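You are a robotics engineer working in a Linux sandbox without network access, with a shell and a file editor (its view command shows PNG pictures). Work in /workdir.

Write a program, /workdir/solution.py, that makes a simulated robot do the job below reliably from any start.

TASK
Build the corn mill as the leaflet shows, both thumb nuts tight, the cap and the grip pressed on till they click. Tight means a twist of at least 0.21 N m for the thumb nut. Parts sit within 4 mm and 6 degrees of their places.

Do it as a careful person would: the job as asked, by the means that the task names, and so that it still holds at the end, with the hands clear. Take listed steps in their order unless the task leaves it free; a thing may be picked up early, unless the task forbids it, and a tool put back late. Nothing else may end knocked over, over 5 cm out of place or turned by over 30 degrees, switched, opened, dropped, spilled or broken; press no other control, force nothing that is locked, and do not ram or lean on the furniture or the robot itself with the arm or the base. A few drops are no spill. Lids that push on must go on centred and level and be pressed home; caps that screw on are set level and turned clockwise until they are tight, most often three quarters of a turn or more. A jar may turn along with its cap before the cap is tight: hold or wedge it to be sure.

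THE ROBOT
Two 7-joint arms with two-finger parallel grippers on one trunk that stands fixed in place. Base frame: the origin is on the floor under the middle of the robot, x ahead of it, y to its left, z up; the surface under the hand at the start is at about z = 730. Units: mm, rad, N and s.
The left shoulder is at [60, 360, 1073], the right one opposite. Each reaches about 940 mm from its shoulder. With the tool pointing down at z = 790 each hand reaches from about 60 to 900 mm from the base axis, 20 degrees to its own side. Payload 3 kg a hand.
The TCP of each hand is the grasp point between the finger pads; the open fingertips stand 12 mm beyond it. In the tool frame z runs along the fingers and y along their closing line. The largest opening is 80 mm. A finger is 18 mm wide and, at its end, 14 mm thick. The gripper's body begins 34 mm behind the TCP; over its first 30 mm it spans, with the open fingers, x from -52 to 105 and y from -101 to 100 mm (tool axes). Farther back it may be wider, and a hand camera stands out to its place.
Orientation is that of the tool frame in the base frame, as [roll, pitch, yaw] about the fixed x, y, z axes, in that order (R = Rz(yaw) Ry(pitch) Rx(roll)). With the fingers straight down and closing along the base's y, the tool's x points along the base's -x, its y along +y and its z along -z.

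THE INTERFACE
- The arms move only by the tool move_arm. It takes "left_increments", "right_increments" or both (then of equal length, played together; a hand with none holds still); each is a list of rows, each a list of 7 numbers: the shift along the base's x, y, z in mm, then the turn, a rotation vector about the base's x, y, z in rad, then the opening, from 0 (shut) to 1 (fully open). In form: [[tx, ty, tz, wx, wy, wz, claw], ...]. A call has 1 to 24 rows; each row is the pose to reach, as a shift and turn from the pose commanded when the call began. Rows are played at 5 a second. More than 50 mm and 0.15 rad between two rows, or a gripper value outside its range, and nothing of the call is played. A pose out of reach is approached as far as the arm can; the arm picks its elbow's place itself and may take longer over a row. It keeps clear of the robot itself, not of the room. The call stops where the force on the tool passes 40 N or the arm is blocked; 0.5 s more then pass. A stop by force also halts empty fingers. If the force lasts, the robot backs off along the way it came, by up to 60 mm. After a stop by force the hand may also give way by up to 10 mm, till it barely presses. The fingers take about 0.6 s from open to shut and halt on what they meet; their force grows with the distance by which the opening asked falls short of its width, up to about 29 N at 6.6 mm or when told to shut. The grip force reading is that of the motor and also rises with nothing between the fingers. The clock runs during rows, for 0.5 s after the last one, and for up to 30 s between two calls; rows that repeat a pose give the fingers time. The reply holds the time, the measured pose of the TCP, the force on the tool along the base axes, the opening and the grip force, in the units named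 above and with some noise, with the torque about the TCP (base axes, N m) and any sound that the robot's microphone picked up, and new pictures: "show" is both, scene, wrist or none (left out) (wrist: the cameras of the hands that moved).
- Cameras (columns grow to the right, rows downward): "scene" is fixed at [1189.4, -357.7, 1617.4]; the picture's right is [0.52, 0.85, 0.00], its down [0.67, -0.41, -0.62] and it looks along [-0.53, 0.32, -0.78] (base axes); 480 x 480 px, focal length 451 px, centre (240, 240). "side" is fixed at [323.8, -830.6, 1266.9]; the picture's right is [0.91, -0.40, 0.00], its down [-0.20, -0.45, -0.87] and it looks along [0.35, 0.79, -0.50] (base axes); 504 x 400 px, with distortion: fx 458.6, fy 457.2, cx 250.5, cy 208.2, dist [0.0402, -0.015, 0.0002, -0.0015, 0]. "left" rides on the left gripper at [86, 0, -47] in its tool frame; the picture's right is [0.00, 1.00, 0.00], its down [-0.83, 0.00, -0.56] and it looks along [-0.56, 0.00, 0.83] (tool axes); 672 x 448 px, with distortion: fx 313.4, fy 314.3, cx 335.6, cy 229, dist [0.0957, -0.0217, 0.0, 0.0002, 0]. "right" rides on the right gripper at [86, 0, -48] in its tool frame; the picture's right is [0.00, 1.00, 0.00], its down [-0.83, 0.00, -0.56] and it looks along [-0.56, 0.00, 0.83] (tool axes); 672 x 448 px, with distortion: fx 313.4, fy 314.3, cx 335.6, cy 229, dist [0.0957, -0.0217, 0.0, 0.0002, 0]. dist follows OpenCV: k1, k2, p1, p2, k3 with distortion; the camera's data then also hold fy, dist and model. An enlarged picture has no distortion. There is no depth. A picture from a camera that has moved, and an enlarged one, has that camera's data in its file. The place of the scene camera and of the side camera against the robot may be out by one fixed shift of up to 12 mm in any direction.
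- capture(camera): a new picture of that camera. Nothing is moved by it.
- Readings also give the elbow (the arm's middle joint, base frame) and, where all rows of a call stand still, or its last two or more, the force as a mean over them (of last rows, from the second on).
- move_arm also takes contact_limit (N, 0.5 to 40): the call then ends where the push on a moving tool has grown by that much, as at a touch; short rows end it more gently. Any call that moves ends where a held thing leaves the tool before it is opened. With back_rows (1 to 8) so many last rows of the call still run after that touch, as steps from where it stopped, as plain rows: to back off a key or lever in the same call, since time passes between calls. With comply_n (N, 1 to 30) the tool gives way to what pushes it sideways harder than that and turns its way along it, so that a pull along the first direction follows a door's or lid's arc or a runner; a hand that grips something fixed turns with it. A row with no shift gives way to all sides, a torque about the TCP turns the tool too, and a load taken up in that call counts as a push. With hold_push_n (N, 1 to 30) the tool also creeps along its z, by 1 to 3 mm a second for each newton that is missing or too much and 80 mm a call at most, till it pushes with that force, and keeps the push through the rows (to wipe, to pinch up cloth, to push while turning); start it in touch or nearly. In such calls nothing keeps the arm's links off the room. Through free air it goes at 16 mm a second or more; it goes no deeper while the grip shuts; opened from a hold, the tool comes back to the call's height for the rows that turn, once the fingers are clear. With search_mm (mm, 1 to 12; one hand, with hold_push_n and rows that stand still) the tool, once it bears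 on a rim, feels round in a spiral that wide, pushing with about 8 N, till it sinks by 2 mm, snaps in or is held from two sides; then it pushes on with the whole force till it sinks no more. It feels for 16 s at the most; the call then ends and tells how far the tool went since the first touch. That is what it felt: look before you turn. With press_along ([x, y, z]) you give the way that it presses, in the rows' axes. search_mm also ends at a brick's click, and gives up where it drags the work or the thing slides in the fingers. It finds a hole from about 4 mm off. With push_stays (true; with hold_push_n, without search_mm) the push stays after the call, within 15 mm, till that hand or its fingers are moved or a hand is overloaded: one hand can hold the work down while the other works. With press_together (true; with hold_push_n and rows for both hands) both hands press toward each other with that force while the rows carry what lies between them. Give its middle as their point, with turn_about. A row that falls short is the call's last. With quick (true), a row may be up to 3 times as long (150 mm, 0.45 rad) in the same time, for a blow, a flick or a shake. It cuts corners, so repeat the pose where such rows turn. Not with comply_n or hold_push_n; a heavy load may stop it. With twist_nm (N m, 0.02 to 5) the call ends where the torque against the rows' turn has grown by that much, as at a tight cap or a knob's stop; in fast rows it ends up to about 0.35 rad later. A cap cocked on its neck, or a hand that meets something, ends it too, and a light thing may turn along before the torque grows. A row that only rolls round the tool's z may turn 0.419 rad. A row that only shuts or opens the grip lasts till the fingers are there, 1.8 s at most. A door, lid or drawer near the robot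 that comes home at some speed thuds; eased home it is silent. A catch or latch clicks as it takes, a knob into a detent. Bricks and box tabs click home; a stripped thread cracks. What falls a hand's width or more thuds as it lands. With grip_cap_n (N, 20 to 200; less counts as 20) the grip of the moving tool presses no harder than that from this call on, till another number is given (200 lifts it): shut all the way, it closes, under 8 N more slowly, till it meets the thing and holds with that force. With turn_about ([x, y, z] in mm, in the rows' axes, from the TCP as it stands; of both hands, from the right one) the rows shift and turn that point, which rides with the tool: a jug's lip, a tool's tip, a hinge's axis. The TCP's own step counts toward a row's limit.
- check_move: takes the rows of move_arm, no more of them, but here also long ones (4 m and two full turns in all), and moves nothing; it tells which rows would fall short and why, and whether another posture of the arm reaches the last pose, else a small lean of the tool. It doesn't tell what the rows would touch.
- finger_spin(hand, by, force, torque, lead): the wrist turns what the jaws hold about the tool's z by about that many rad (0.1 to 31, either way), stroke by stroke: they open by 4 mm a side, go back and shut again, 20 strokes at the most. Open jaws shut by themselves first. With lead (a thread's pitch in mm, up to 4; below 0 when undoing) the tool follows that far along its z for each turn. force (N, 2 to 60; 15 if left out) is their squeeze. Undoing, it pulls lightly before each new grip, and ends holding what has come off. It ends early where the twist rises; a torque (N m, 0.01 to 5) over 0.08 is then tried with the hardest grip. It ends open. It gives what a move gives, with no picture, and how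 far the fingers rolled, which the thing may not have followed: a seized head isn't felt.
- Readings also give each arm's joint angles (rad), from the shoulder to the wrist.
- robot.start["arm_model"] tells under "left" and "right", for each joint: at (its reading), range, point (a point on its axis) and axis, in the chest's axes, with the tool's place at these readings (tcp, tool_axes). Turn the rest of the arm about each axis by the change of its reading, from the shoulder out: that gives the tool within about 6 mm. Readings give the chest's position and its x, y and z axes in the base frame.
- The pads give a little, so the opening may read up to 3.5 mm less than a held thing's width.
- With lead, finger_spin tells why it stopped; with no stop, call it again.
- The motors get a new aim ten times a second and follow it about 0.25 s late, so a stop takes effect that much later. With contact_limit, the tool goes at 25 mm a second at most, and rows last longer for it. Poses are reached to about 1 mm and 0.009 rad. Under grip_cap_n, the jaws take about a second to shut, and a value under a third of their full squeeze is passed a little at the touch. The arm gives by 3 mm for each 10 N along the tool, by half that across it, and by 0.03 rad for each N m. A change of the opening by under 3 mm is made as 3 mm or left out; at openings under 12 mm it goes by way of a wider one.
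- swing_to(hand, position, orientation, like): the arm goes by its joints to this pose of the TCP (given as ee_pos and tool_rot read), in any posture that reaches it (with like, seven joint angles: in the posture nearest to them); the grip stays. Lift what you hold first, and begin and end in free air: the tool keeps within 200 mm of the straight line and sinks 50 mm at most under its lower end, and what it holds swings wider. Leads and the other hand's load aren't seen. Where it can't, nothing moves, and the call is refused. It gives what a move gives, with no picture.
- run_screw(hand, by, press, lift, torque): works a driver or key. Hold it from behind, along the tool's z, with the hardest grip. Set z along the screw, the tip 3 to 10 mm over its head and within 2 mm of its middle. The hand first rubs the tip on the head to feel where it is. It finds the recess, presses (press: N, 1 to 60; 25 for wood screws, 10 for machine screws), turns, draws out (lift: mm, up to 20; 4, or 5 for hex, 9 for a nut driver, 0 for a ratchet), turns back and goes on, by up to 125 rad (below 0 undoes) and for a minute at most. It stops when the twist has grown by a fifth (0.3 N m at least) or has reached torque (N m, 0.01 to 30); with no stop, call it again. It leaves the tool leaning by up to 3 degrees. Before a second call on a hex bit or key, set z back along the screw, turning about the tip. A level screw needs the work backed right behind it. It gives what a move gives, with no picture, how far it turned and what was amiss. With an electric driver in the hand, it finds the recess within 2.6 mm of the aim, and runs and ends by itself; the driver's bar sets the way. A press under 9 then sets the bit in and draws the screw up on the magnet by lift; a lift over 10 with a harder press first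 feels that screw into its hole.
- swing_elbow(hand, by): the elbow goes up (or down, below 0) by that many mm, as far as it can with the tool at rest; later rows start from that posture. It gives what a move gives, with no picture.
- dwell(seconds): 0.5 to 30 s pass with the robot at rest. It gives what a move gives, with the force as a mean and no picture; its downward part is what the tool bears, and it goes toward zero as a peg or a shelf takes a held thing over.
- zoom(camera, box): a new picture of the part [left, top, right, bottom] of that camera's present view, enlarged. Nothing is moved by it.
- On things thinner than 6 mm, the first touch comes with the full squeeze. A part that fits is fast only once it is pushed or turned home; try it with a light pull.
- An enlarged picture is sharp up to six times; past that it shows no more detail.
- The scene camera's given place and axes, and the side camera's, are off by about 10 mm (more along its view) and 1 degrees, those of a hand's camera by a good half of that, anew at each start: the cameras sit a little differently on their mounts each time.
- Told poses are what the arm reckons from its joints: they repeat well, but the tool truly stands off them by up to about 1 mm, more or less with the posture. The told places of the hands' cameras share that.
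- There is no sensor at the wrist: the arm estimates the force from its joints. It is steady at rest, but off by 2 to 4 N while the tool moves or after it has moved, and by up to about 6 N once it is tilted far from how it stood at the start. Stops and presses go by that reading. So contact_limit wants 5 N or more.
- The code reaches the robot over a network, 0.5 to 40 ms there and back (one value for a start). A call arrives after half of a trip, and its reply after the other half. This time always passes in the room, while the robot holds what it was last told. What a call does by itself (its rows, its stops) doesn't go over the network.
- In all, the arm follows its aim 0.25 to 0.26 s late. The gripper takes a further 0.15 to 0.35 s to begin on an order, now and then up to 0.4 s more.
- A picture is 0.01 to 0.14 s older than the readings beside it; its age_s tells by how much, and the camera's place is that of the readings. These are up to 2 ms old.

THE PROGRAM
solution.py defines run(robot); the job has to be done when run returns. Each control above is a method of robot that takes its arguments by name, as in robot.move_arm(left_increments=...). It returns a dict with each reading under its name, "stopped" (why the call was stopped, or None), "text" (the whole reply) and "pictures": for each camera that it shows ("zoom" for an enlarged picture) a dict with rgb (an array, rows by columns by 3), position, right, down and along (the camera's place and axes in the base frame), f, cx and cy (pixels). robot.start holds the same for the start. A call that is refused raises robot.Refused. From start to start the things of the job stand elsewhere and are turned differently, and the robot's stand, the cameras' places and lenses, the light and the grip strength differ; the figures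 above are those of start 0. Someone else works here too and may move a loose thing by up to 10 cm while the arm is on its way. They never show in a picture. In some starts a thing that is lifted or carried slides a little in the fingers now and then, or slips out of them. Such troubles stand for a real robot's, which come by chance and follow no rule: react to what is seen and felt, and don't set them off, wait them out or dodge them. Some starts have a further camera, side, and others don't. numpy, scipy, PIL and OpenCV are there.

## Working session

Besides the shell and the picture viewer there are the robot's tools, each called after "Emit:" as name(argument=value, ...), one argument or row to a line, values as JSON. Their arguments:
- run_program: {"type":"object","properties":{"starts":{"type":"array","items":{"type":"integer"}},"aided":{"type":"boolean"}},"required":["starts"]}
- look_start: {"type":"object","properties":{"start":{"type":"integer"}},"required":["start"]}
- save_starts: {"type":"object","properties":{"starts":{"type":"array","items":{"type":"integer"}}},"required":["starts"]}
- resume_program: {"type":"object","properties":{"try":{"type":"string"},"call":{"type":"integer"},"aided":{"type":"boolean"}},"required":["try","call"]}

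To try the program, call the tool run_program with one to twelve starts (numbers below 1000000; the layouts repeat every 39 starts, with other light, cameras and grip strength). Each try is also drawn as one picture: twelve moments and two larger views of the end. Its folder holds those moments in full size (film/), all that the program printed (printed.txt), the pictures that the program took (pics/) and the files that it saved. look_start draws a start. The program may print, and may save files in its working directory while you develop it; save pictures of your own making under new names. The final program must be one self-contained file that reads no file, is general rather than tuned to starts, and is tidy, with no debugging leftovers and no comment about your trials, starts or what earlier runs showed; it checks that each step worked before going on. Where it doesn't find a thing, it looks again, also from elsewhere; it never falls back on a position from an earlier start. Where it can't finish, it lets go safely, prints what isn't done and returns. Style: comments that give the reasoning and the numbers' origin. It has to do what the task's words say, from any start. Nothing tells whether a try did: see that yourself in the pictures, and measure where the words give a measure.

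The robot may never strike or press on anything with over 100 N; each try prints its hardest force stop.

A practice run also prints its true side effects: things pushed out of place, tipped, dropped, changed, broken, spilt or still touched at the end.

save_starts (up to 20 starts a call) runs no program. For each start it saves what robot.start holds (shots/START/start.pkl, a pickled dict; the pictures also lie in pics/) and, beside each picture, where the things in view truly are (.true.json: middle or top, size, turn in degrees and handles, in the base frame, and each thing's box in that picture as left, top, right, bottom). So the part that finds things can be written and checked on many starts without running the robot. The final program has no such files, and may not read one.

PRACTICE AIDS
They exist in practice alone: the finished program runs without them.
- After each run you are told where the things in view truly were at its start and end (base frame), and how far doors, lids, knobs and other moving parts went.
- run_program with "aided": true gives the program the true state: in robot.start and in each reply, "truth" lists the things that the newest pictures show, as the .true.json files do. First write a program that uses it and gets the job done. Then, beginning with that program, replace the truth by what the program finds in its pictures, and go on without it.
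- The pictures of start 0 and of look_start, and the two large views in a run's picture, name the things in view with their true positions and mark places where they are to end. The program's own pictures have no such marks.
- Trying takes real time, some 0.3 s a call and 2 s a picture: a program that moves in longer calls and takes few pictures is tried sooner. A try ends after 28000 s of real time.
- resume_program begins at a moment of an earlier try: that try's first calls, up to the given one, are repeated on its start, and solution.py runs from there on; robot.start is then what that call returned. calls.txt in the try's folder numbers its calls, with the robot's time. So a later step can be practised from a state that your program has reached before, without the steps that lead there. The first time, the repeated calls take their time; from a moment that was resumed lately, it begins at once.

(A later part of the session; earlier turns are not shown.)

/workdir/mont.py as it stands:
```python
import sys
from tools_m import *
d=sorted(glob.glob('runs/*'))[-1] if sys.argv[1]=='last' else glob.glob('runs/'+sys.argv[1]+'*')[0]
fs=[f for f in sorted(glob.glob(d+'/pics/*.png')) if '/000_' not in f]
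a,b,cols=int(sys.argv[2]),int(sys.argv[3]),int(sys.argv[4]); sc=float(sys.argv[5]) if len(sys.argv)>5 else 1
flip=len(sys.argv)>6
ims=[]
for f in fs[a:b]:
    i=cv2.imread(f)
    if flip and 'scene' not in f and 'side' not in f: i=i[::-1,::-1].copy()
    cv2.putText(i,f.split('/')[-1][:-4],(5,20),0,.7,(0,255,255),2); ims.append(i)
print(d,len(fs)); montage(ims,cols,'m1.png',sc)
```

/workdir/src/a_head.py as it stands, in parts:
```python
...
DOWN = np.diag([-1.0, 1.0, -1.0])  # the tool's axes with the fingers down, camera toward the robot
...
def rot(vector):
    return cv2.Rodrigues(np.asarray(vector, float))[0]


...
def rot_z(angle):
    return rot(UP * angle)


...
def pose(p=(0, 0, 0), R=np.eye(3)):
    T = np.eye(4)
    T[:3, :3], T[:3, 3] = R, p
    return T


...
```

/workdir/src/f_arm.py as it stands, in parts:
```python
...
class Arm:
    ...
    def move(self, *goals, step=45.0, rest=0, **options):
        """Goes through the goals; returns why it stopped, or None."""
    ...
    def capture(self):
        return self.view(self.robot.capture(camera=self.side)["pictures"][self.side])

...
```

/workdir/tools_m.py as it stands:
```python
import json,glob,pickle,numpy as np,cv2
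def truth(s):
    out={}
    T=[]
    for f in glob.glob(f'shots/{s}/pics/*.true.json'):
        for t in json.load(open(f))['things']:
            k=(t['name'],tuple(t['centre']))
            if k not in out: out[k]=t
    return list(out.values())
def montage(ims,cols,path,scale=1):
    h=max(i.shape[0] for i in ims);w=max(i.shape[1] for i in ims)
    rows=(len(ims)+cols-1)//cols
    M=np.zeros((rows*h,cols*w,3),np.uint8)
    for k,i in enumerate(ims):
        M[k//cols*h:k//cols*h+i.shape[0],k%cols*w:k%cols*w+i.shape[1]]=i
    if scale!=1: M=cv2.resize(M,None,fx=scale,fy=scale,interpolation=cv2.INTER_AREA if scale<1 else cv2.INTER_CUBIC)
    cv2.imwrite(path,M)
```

```bash
cd /workdir
cat src/a_head.py src/b_shapes.py src/c_parts.py src/d_view.py src/f_arm.py > solution.py; cat >> solution.py <<'E'
import pickle,time
LOG=[]
SURVEY = [(560, 340, 1080, 0.0, 0.35), (560, 170, 1050, 0.8, 0.15), (600, 330, 1040, -0.9, 0.1), (600, 60, 1080, 0.0, 0.35), (560, 90, 1050, -0.15, -0.25)]
def run(robot):
    t0=time.time()
    arms=[Arm(robot,'left'),Arm(robot,'right')]
    def rec(A,v,tag): LOG.append(dict(tag=tag,side=A.side,v={k:x for k,x in v.__dict__.items() if k!='log'},q=A.q))
    for A in arms: rec(A,A.lens,'start')
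    for A in arms: A.move(pose([450,A.sign*360,1080],DOWN))
    for A in arms:
        for x,y,z,yaw,pitch in SURVEY:
            T=pose((x,A.sign*y,z),rot_z(A.sign*yaw)@rot([0,pitch,0])@DOWN)
            st=A.move(T,rest=1)
            if st: print(st)
            rec(A,A.capture(),'wide')
        A.move(pose([450,A.sign*360,1080],DOWN))
    pickle.dump(LOG,open('log.pkl','wb')); print(time.time()-t0)
E
```

```text
(no output)
```

Emit:
run_program(
  starts=[0,1],
  aided=true,
)

```text
start 0: the program ran to its end; ended at 30 s after 24 calls; force stops 0; side effects: none; picture: runs/009_start0/film.png
truly, at the start (base frame, mm): mill base middle [645.0, -33.0, 823.0], turned -91.0 degrees; masa pan middle [567.0, 204.0, 759.0], turned -102.0 degrees; bed stone middle [768.0, 186.0, 763.0], turned -91.0 degrees; runner stone middle [791.0, 342.0, 763.0], turned -35.0 degrees; corn hopper middle [534.0, -269.0, 767.0], turned 23.0 degrees; feed shaft middle [639.0, 352.0, 812.0], turned -91.0 degrees; mill bridge middle [780.0, -34.0, 755.0], turned -91.0 degrees; red nylon bush middle [526.0, 384.0, 751.0], turned -42.0 degrees; mill crank middle [633.0, -465.0, 762.0], turned 112.0 degrees; thumb nut middle [672.0, -206.0, 750.0], turned -45.0 degrees; thumb nut middle [507.0, -111.0, 750.0], turned -36.0 degrees; black shaft cap middle [797.0, -204.0, 751.0], turned -105.0 degrees; wooden grip middle [660.0, -264.0, 763.0], turned -100.0 degrees; cream prep board middle [665.0, -33.0, 749.0], turned -91.0 degrees
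truly, at the end (base frame, mm): mill base middle [645.0, -33.0, 823.0], turned -91.0 degrees; masa pan middle [567.0, 204.0, 759.0], turned -102.0 degrees; bed stone middle [768.0, 186.0, 763.0], turned -91.0 degrees; runner stone middle [791.0, 342.0, 763.0], turned -35.0 degrees; corn hopper middle [534.0, -269.0, 767.0], turned 23.0 degrees; feed shaft middle [639.0, 352.0, 812.0], turned -91.0 degrees; mill bridge middle [780.0, -34.0, 755.0], turned -91.0 degrees; red nylon bush middle [526.0, 384.0, 751.0], turned -42.0 degrees; mill crank middle [633.0, -465.0, 762.0], turned 112.0 degrees; thumb nut middle [672.0, -206.0, 750.0], turned -45.0 degrees; thumb nut middle [507.0, -111.0, 750.0], turned -36.0 degrees; black shaft cap middle [797.0, -204.0, 751.0], turned -105.0 degrees; wooden grip middle [660.0, -264.0, 763.0], turned -100.0 degrees; dial middle [590.0, -710.0, 948.0], turned to 0.0 degrees (shut 0.0, open 355.0); kitchen timer middle [590.0, -710.0, 917.0], turned -100.0 degrees
truly, parts that move: dial turns from 0 (shut) to 355 (open) degrees: 0 at the start, 0 to 0 on the way, 0 at the end
41.67892003059387

start 1: the program ran to its end; ended at 30 s after 24 calls; force stops 0; side effects: none; picture: runs/009_start1/film.png
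truly, at the start (base frame, mm): mill base middle [623.0, -34.0, 823.0], turned 107.0 degrees; masa pan middle [600.0, 220.0, 759.0], turned -90.0 degrees; bed stone middle [770.0, 195.0, 763.0], turned -90.0 degrees; runner stone middle [782.0, 423.0, 762.0], turned 7.0 degrees; corn hopper middle [541.0, -462.0, 767.0], turned 157.0 degrees; feed shaft middle [640.0, 360.0, 812.0], turned -90.0 degrees; mill bridge middle [785.0, -25.0, 755.0], turned -90.0 degrees; red nylon bush middle [455.0, 256.0, 739.0], turned 42.0 degrees; mill crank middle [699.0, -419.0, 762.0], turned 105.0 degrees; thumb nut middle [716.0, -225.0, 750.0], turned -47.0 degrees; thumb nut middle [701.0, -349.0, 750.0], turned 126.0 degrees; black shaft cap middle [777.0, -203.0, 751.0], turned 76.0 degrees; wooden grip middle [542.0, -222.0, 763.0], turned -96.0 degrees; cream prep board middle [670.0, -25.0, 749.0], turned -90.0 degrees
truly, at the end (base frame, mm): mill base middle [623.0, -34.0, 823.0], turned 107.0 degrees; masa pan middle [600.0, 220.0, 759.0], turned -90.0 degrees; bed stone middle [770.0, 195.0, 763.0], turned -90.0 degrees; runner stone middle [782.0, 423.0, 762.0], turned 7.0 degrees; corn hopper middle [541.0, -462.0, 767.0], turned 157.0 degrees; feed shaft middle [640.0, 360.0, 812.0], turned -90.0 degrees; mill bridge middle [785.0, -25.0, 755.0], turned -90.0 degrees; red nylon bush middle [455.0, 256.0, 739.0], turned 42.0 degrees; mill crank middle [699.0, -419.0, 762.0], turned 105.0 degrees; thumb nut middle [716.0, -225.0, 750.0], turned -47.0 degrees; thumb nut middle [701.0, -349.0, 750.0], turned 126.0 degrees; black shaft cap middle [777.0, -203.0, 751.0], turned 76.0 degrees; wooden grip middle [542.0, -222.0, 763.0], turned -96.0 degrees; dial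 middle [590.0, -710.0, 948.0], turned to 0.0 degrees (shut 0.0, open 355.0); kitchen timer middle [590.0, -710.0, 917.0], turned -100.0 degrees
truly, parts that move: dial turns from 0 (shut) to 355 (open) degrees: 0 at the start, 0 to 0 on the way, 0 at the end
42.30181336402893
```

```bash
cd /workdir; python3 mont.py last 0 10 4 .7 f
```

```text
runs/009_start1 10
```

View /workdir/m1.png

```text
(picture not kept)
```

```bash
cd /workdir; sed -i 's/^SURVEY = .*/SURVEY = [(560, 330, 1090, 0.0, 0.3), (620, 300, 1070, 0.15, 0.0), (560, 170, 1060, 0.8, 0.15), (600, 330, 1050, -0.9, 0.1), (600, 60, 1080, 0.0, 0.35), (560, 90, 1050, -0.15, -0.25)]/' solution.py
```

```text
(no output)
```

Emit:
run_program(
  starts=[4,11,13,18,22,29,34,36],
  aided=true,
)

```text
start 4: the program ran to its end; ended at 32 s after 28 calls; force stops 0; side effects: none; picture: runs/010_start4/film.png
truly, at the start (base frame, mm): mill base middle [650.0, -25.0, 823.0], turned -90.0 degrees; masa pan middle [600.0, 220.0, 759.0], turned -90.0 degrees; bed stone middle [770.0, 195.0, 763.0], turned -90.0 degrees; runner stone middle [832.0, 383.0, 763.0], turned 174.0 degrees; corn hopper middle [616.0, -290.0, 767.0], turned 14.0 degrees; feed shaft middle [640.0, 360.0, 812.0], turned -90.0 degrees; mill bridge middle [785.0, -25.0, 755.0], turned -90.0 degrees; red nylon bush middle [551.0, 387.0, 751.0], turned 21.0 degrees; mill crank middle [747.0, -407.0, 762.0], turned 177.0 degrees; thumb nut middle [749.0, -182.0, 750.0], turned 120.0 degrees; thumb nut middle [671.0, -481.0, 745.0], turned 175.0 degrees; black shaft cap middle [817.0, -217.0, 751.0], turned 159.0 degrees; wooden grip middle [621.0, -430.0, 763.0], turned 80.0 degrees; cream prep board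 middle [670.0, -25.0, 749.0], turned -90.0 degrees; mill leaflet middle [956.0, 21.0, 863.0], turned -91.0 degrees
truly, at the end (base frame, mm): mill base middle [650.0, -25.0, 823.0], turned -90.0 degrees; masa pan middle [600.0, 220.0, 759.0], turned -90.0 degrees; bed stone middle [770.0, 195.0, 763.0], turned -90.0 degrees; runner stone middle [832.0, 383.0, 763.0], turned 174.0 degrees; corn hopper middle [616.0, -290.0, 767.0], turned 14.0 degrees; feed shaft middle [640.0, 360.0, 812.0], turned -90.0 degrees; mill bridge middle [785.0, -25.0, 755.0], turned -90.0 degrees; red nylon bush middle [551.0, 387.0, 751.0], turned 21.0 degrees; mill crank middle [747.0, -407.0, 762.0], turned 177.0 degrees; thumb nut middle [749.0, -182.0, 750.0], turned 120.0 degrees; thumb nut middle [671.0, -481.0, 745.0], turned 175.0 degrees; black shaft cap middle [817.0, -217.0, 751.0], turned 159.0 degrees; wooden grip middle [621.0, -430.0, 763.0], turned 80.0 degrees; kitchen timer middle [590.0, -710.0, 917.0], turned -100.0 degrees
45.775121212005615

start 11: the program ran to its end; ended at 34 s after 28 calls; force stops 0; side effects: none; picture: runs/010_start11/film.png
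truly, at the start (base frame, mm): mill base middle [650.0, 75.0, 823.0], turned -90.0 degrees; masa pan middle [502.0, 311.0, 759.0], turned -101.0 degrees; bed stone middle [770.0, 295.0, 763.0], turned -90.0 degrees; runner stone middle [853.0, 498.0, 761.0], turned 16.0 degrees; corn hopper middle [486.0, -100.0, 764.0], turned 13.0 degrees; feed shaft middle [640.0, 460.0, 812.0], turned -90.0 degrees; mill bridge middle [785.0, 75.0, 755.0], turned -90.0 degrees; red nylon bush middle [489.0, 488.0, 741.0], turned -120.0 degrees; mill crank middle [705.0, -333.0, 762.0], turned 116.0 degrees; thumb nut middle [722.0, -84.0, 750.0], turned -45.0 degrees; thumb nut middle [827.0, -249.0, 750.0], turned -19.0 degrees; black shaft cap middle [792.0, -102.0, 751.0], turned 96.0 degrees; wooden grip middle [726.0, -154.0, 763.0], turned -34.0 degrees; cream prep board middle [670.0, 75.0, 749.0], turned -90.0 degrees
truly, at the end (base frame, mm): mill base middle [650.0, 75.0, 823.0], turned -90.0 degrees; masa pan middle [502.0, 311.0, 759.0], turned -101.0 degrees; bed stone middle [770.0, 295.0, 763.0], turned -90.0 degrees; runner stone middle [853.0, 498.0, 761.0], turned 16.0 degrees; corn hopper middle [486.0, -100.0, 764.0], turned 13.0 degrees; feed shaft middle [640.0, 460.0, 812.0], turned -90.0 degrees; mill bridge middle [785.0, 75.0, 755.0], turned -90.0 degrees; red nylon bush middle [489.0, 488.0, 741.0], turned -120.0 degrees; mill crank middle [705.0, -333.0, 762.0], turned 116.0 degrees; thumb nut middle [722.0, -84.0, 750.0], turned -45.0 degrees; thumb nut middle [827.0, -249.0, 750.0], turned -19.0 degrees; black shaft cap middle [792.0, -102.0, 751.0], turned 96.0 degrees; wooden grip middle [726.0, -154.0, 763.0], turned -34.0 degrees; dial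 middle [590.0, -610.0, 948.0], turned to 0.0 degrees (shut 0.0, open 355.0); kitchen timer middle [590.0, -610.0, 917.0], turned -100.0 degrees
truly, parts that move: dial turns from 0 (shut) to 355 (open) degrees: 0 at the start, 0 to 0 on the way, 0 at the end
45.02427649497986

start 13: the program ran to its end; ended at 32 s after 28 calls; force stops 0; side effects: none; picture: runs/010_start13/film.png
truly, at the start (base frame, mm): mill base middle [600.0, -25.0, 823.0], turned -90.0 degrees; masa pan middle [550.0, 220.0, 759.0], turned -90.0 degrees; bed stone middle [720.0, 195.0, 763.0], turned -90.0 degrees; runner stone middle [784.0, 333.0, 763.0], turned -168.0 degrees; corn hopper middle [558.0, -238.0, 767.0], turned -89.0 degrees; feed shaft middle [590.0, 360.0, 812.0], turned -90.0 degrees; mill bridge middle [735.0, -25.0, 755.0], turned -90.0 degrees; red nylon bush middle [457.0, 364.0, 751.0], turned -124.0 degrees; mill crank middle [673.0, -421.0, 762.0], turned 82.0 degrees; thumb nut middle [669.0, -229.0, 750.0], turned 127.0 degrees; thumb nut middle [676.0, -366.0, 750.0], turned -62.0 degrees; black shaft cap middle [713.0, -176.0, 751.0], turned 109.0 degrees; wooden grip middle [496.0, -499.0, 742.0], turned 1.0 degrees; cream prep board middle [620.0, -25.0, 749.0], turned -90.0 degrees
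truly, at the end (base frame, mm): mill base middle [600.0, -25.0, 823.0], turned -90.0 degrees; masa pan middle [550.0, 220.0, 759.0], turned -90.0 degrees; bed stone middle [720.0, 195.0, 763.0], turned -90.0 degrees; runner stone middle [784.0, 333.0, 763.0], turned -168.0 degrees; corn hopper middle [558.0, -238.0, 767.0], turned -89.0 degrees; feed shaft middle [590.0, 360.0, 812.0], turned -90.0 degrees; mill bridge middle [735.0, -25.0, 755.0], turned -90.0 degrees; red nylon bush middle [457.0, 364.0, 751.0], turned -124.0 degrees; mill crank middle [673.0, -421.0, 762.0], turned 82.0 degrees; thumb nut middle [669.0, -229.0, 750.0], turned 127.0 degrees; thumb nut middle [676.0, -366.0, 750.0], turned -62.0 degrees; black shaft cap middle [713.0, -176.0, 751.0], turned 109.0 degrees; wooden grip middle [496.0, -499.0, 742.0], turned 1.0 degrees
46.29370164871216

start 18: the program ran to its end; ended at 31 s after 28 calls; force stops 0; side effects: none; picture: runs/010_start18/film.png
truly, at the start (base frame, mm): mill base middle [600.0, 25.0, 823.0], turned -90.0 degrees; masa pan middle [550.0, 270.0, 759.0], turned -90.0 degrees; bed stone middle [720.0, 245.0, 763.0], turned -90.0 degrees; runner stone middle [710.0, 438.0, 763.0], turned 96.0 degrees; corn hopper middle [436.0, -212.0, 764.0], turned 159.0 degrees; feed shaft middle [590.0, 410.0, 812.0], turned -90.0 degrees; mill bridge middle [735.0, 25.0, 755.0], turned -90.0 degrees; red nylon bush middle [484.0, 390.0, 751.0], turned -52.0 degrees; mill crank middle [664.0, -385.0, 762.0], turned 135.0 degrees; thumb nut middle [692.0, 101.0, 750.0], turned 179.0 degrees; thumb nut middle [651.0, -295.0, 750.0], turned 33.0 degrees; black shaft cap middle [700.0, -136.0, 751.0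], turned -21.0 degrees; wooden grip middle [633.0, -237.0, 763.0], turned -120.0 degrees; cream prep board middle [620.0, 25.0, 749.0], turned -90.0 degrees
truly, at the end (base frame, mm): mill base middle [600.0, 25.0, 823.0], turned -90.0 degrees; masa pan middle [550.0, 270.0, 759.0], turned -90.0 degrees; bed stone middle [720.0, 245.0, 763.0], turned -90.0 degrees; runner stone middle [710.0, 438.0, 763.0], turned 96.0 degrees; corn hopper middle [436.0, -212.0, 764.0], turned 159.0 degrees; feed shaft middle [590.0, 410.0, 812.0], turned -90.0 degrees; mill bridge middle [735.0, 25.0, 755.0], turned -90.0 degrees; red nylon bush middle [484.0, 390.0, 751.0], turned -52.0 degrees; mill crank middle [664.0, -385.0, 762.0], turned 135.0 degrees; thumb nut middle [692.0, 101.0, 750.0], turned 179.0 degrees; thumb nut middle [651.0, -295.0, 750.0], turned 33.0 degrees; black shaft cap middle [700.0, -136.0, 751.0], turned -21.0 degrees; wooden grip middle [633.0, -237.0, 763.0], turned -120.0 degrees; dial middle [540.0, -660.0, 948.0], turned to 0.0 degrees (shut 0.0, open 355.0); kitchen timer middle [540.0, -660.0, 917.0], turned -100.0 degrees
truly, parts that move: dial turns from 0 (shut) to 355 (open) degrees: 0 at the start, 0 to 0 on the way, 0 at the end
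44.25098919868469

start 22: the program ran to its end; ended at 33 s after 28 calls; force stops 0; side effects: none; picture: runs/010_start22/film.png
truly, at the start (base frame, mm): mill base middle [650.0, -25.0, 823.0], turned -90.0 degrees; masa pan middle [541.0, 210.0, 759.0], turned 91.0 degrees; bed stone middle [770.0, 195.0, 763.0], turned -90.0 degrees; runner stone middle [815.0, 334.0, 763.0], turned 101.0 degrees; corn hopper middle [526.0, -260.0, 767.0], turned -140.0 degrees; feed shaft middle [640.0, 360.0, 812.0], turned -90.0 degrees; mill bridge middle [785.0, -25.0, 755.0], turned -90.0 degrees; red nylon bush middle [545.0, 327.0, 751.0], turned -10.0 degrees; mill crank middle [656.0, -410.0, 762.0], turned -7.0 degrees; thumb nut middle [728.0, -208.0, 750.0], turned 173.0 degrees; thumb nut middle [536.0, -60.0, 750.0], turned -29.0 degrees; black shaft cap middle [803.0, -241.0, 751.0], turned -83.0 degrees; wooden grip middle [877.0, -375.0, 742.0], turned -90.0 degrees; cream prep board middle [670.0, -25.0, 749.0], turned -90.0 degrees; dial middle [590.0, -710.0, 948.0], turned to 0.0 degrees (shut 0.0, open 355.0); kitchen timer middle [590.0, -710.0, 917.0], turned -100.0 degrees
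truly, at the end (base frame, mm): mill base middle [650.0, -25.0, 823.0], turned -90.0 degrees; masa pan middle [541.0, 210.0, 759.0], turned 91.0 degrees; bed stone middle [770.0, 195.0, 763.0], turned -90.0 degrees; runner stone middle [815.0, 334.0, 763.0], turned 101.0 degrees; corn hopper middle [526.0, -260.0, 767.0], turned -140.0 degrees; feed shaft middle [640.0, 360.0, 812.0], turned -90.0 degrees; mill bridge middle [785.0, -25.0, 755.0], turned -90.0 degrees; red nylon bush middle [545.0, 327.0, 751.0], turned -10.0 degrees; mill crank middle [656.0, -410.0, 762.0], turned -7.0 degrees; thumb nut middle [728.0, -208.0, 750.0], turned 173.0 degrees; thumb nut middle [536.0, -60.0, 750.0], turned -29.0 degrees; black shaft cap middle [803.0, -241.0, 751.0], turned -83.0 degrees; wooden grip middle [877.0, -375.0, 742.0], turned -90.0 degrees; dial middle [590.0, -710.0, 948.0], turned to 0.0 degrees (shut 0.0, open 355.0); kitchen timer middle [590.0, -710.0, 917.0], turned -100.0 degrees
truly, parts that move: dial turns from 0 (shut) to 355 (open) degrees: 0 at the start, 0 to 0 on the way, 0 at the end
45.07050895690918

start 29: the program ran to its end; ended at 33 s after 28 calls; force stops 0; side effects: none; picture: runs/010_start29/film.png
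truly, at the start (base frame, mm): mill base middle [700.0, 75.0, 823.0], turned -90.0 degrees; masa pan middle [595.0, 316.0, 759.0], turned -92.0 degrees; bed stone middle [820.0, 295.0, 763.0], turned -90.0 degrees; runner stone middle [824.0, 520.0, 762.0], turned 40.0 degrees; corn hopper middle [635.0, -150.0, 767.0], turned -90.0 degrees; feed shaft middle [690.0, 460.0, 812.0], turned -90.0 degrees; mill bridge middle [835.0, 75.0, 755.0], turned -90.0 degrees; red nylon bush middle [529.0, 448.0, 739.0], turned -173.0 degrees; mill crank middle [728.0, -274.0, 762.0], turned 84.0 degrees; thumb nut middle [735.0, -132.0, 750.0], turned -57.0 degrees; thumb nut middle [734.0, -360.0, 750.0], turned 101.0 degrees; black shaft cap middle [805.0, -109.0, 751.0], turned 7.0 degrees; wooden grip middle [516.0, -149.0, 742.0], turned -89.0 degrees; cream prep board middle [720.0, 75.0, 749.0], turned -90.0 degrees
truly, at the end (base frame, mm): mill base middle [700.0, 75.0, 823.0], turned -90.0 degrees; masa pan middle [595.0, 316.0, 759.0], turned -92.0 degrees; bed stone middle [820.0, 295.0, 763.0], turned -90.0 degrees; runner stone middle [824.0, 520.0, 762.0], turned 40.0 degrees; corn hopper middle [635.0, -150.0, 767.0], turned -90.0 degrees; feed shaft middle [690.0, 460.0, 812.0], turned -90.0 degrees; mill bridge middle [835.0, 75.0, 755.0], turned -90.0 degrees; red nylon bush middle [529.0, 448.0, 739.0], turned -173.0 degrees; mill crank middle [728.0, -274.0, 762.0], turned 84.0 degrees; thumb nut middle [735.0, -132.0, 750.0], turned -57.0 degrees; thumb nut middle [734.0, -360.0, 750.0], turned 101.0 degrees; black shaft cap middle [805.0, -109.0, 751.0], turned 7.0 degrees; wooden grip middle [516.0, -149.0, 742.0], turned -89.0 degrees; dial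 middle [640.0, -610.0, 948.0], turned to 0.0 degrees (shut 0.0, open 355.0); kitchen timer middle [640.0, -610.0, 917.0], turned -100.0 degrees
truly, parts that move: dial turns from 0 (shut) to 355 (open) degrees: 0 at the start, 0 to 0 on the way, 0 at the end
45.819958448410034

start 34: the program ran to its end; ended at 34 s after 28 calls; force stops 0; side effects: none; picture: runs/010_start34/film.png
truly, at the start (base frame, mm): mill base middle [700.0, 25.0, 823.0], turned -90.0 degrees; masa pan middle [565.0, 280.0, 759.0], turned -168.0 degrees; bed stone middle [820.0, 245.0, 763.0], turned -90.0 degrees; runner stone middle [862.0, 398.0, 763.0], turned -78.0 degrees; corn hopper middle [651.0, -218.0, 767.0], turned 75.0 degrees; feed shaft middle [690.0, 410.0, 812.0], turned -90.0 degrees; mill bridge middle [835.0, 25.0, 755.0], turned -90.0 degrees; red nylon bush middle [594.0, 436.0, 751.0], turned 112.0 degrees; mill crank middle [664.0, -416.0, 763.0], turned 152.0 degrees; thumb nut middle [779.0, -155.0, 750.0], turned 136.0 degrees; thumb nut middle [899.0, -307.0, 743.0], turned -48.0 degrees; black shaft cap middle [835.0, -175.0, 751.0], turned -90.0 degrees; wooden grip middle [552.0, -108.0, 763.0], turned 71.0 degrees; cream prep board middle [720.0, 25.0, 749.0], turned -90.0 degrees
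truly, at the end (base frame, mm): mill base middle [700.0, 25.0, 823.0], turned -90.0 degrees; masa pan middle [565.0, 280.0, 759.0], turned -168.0 degrees; bed stone middle [820.0, 245.0, 763.0], turned -90.0 degrees; runner stone middle [862.0, 398.0, 763.0], turned -78.0 degrees; corn hopper middle [651.0, -218.0, 767.0], turned 75.0 degrees; feed shaft middle [690.0, 410.0, 812.0], turned -90.0 degrees; mill bridge middle [835.0, 25.0, 755.0], turned -90.0 degrees; red nylon bush middle [594.0, 436.0, 751.0], turned 112.0 degrees; mill crank middle [664.0, -416.0, 763.0], turned 152.0 degrees; thumb nut middle [779.0, -155.0, 750.0], turned 136.0 degrees; thumb nut middle [899.0, -307.0, 743.0], turned -48.0 degrees; black shaft cap middle [835.0, -175.0, 751.0], turned -90.0 degrees; wooden grip middle [552.0, -108.0, 763.0], turned 71.0 degrees; dial middle [640.0, -660.0, 948.0], turned to 0.0 degrees (shut 0.0, open 355.0); kitchen timer middle [640.0, -660.0, 917.0], turned -100.0 degrees
truly, parts that move: dial turns from 0 (shut) to 355 (open) degrees: 0 at the start, 0 to 0 on the way, 0 at the end
46.21275210380554

start 36: the program ran to its end; ended at 32 s after 28 calls; force stops 0; side effects: none; picture: runs/010_start36/film.png
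truly, at the start (base frame, mm): mill base middle [600.0, 25.0, 823.0], turned -90.0 degrees; masa pan middle [550.0, 270.0, 759.0], turned -90.0 degrees; bed stone middle [720.0, 245.0, 763.0], turned -90.0 degrees; runner stone middle [750.0, 407.0, 763.0], turned 33.0 degrees; corn hopper middle [438.0, -8.0, 764.0], turned -103.0 degrees; feed shaft middle [590.0, 410.0, 812.0], turned -90.0 degrees; mill bridge middle [735.0, 25.0, 755.0], turned -90.0 degrees; red nylon bush middle [545.0, 401.0, 751.0], turned -144.0 degrees; mill crank middle [791.0, -313.0, 763.0], turned -93.0 degrees; thumb nut middle [638.0, -140.0, 750.0], turned 134.0 degrees; thumb nut middle [684.0, -297.0, 750.0], turned 171.0 degrees; black shaft cap middle [767.0, -140.0, 751.0], turned 145.0 degrees; wooden grip middle [607.0, -397.0, 763.0], turned -149.0 degrees; cream prep board middle [620.0, 25.0, 749.0], turned -90.0 degrees
truly, at the end (base frame, mm): mill base middle [600.0, 25.0, 823.0], turned -90.0 degrees; masa pan middle [550.0, 270.0, 759.0], turned -90.0 degrees; bed stone middle [720.0, 245.0, 763.0], turned -90.0 degrees; runner stone middle [750.0, 407.0, 763.0], turned 33.0 degrees; corn hopper middle [438.0, -8.0, 764.0], turned -103.0 degrees; feed shaft middle [590.0, 410.0, 812.0], turned -90.0 degrees; mill bridge middle [735.0, 25.0, 755.0], turned -90.0 degrees; red nylon bush middle [545.0, 401.0, 751.0], turned -144.0 degrees; mill crank middle [791.0, -313.0, 763.0], turned -93.0 degrees; thumb nut middle [638.0, -140.0, 750.0], turned 134.0 degrees; thumb nut middle [684.0, -297.0, 750.0], turned 171.0 degrees; black shaft cap middle [767.0, -140.0, 751.0], turned 145.0 degrees; wooden grip middle [607.0, -397.0, 763.0], turned -149.0 degrees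; dial middle [540.0, -660.0, 948.0], turned to 0.0 degrees (shut 0.0, open 355.0); kitchen timer middle [540.0, -660.0, 917.0], turned -100.0 degrees
truly, parts that move: dial turns from 0 (shut) to 355 (open) degrees: 0 at the start, 0 to 0 on the way, 0 at the end
45.656747341156006
```

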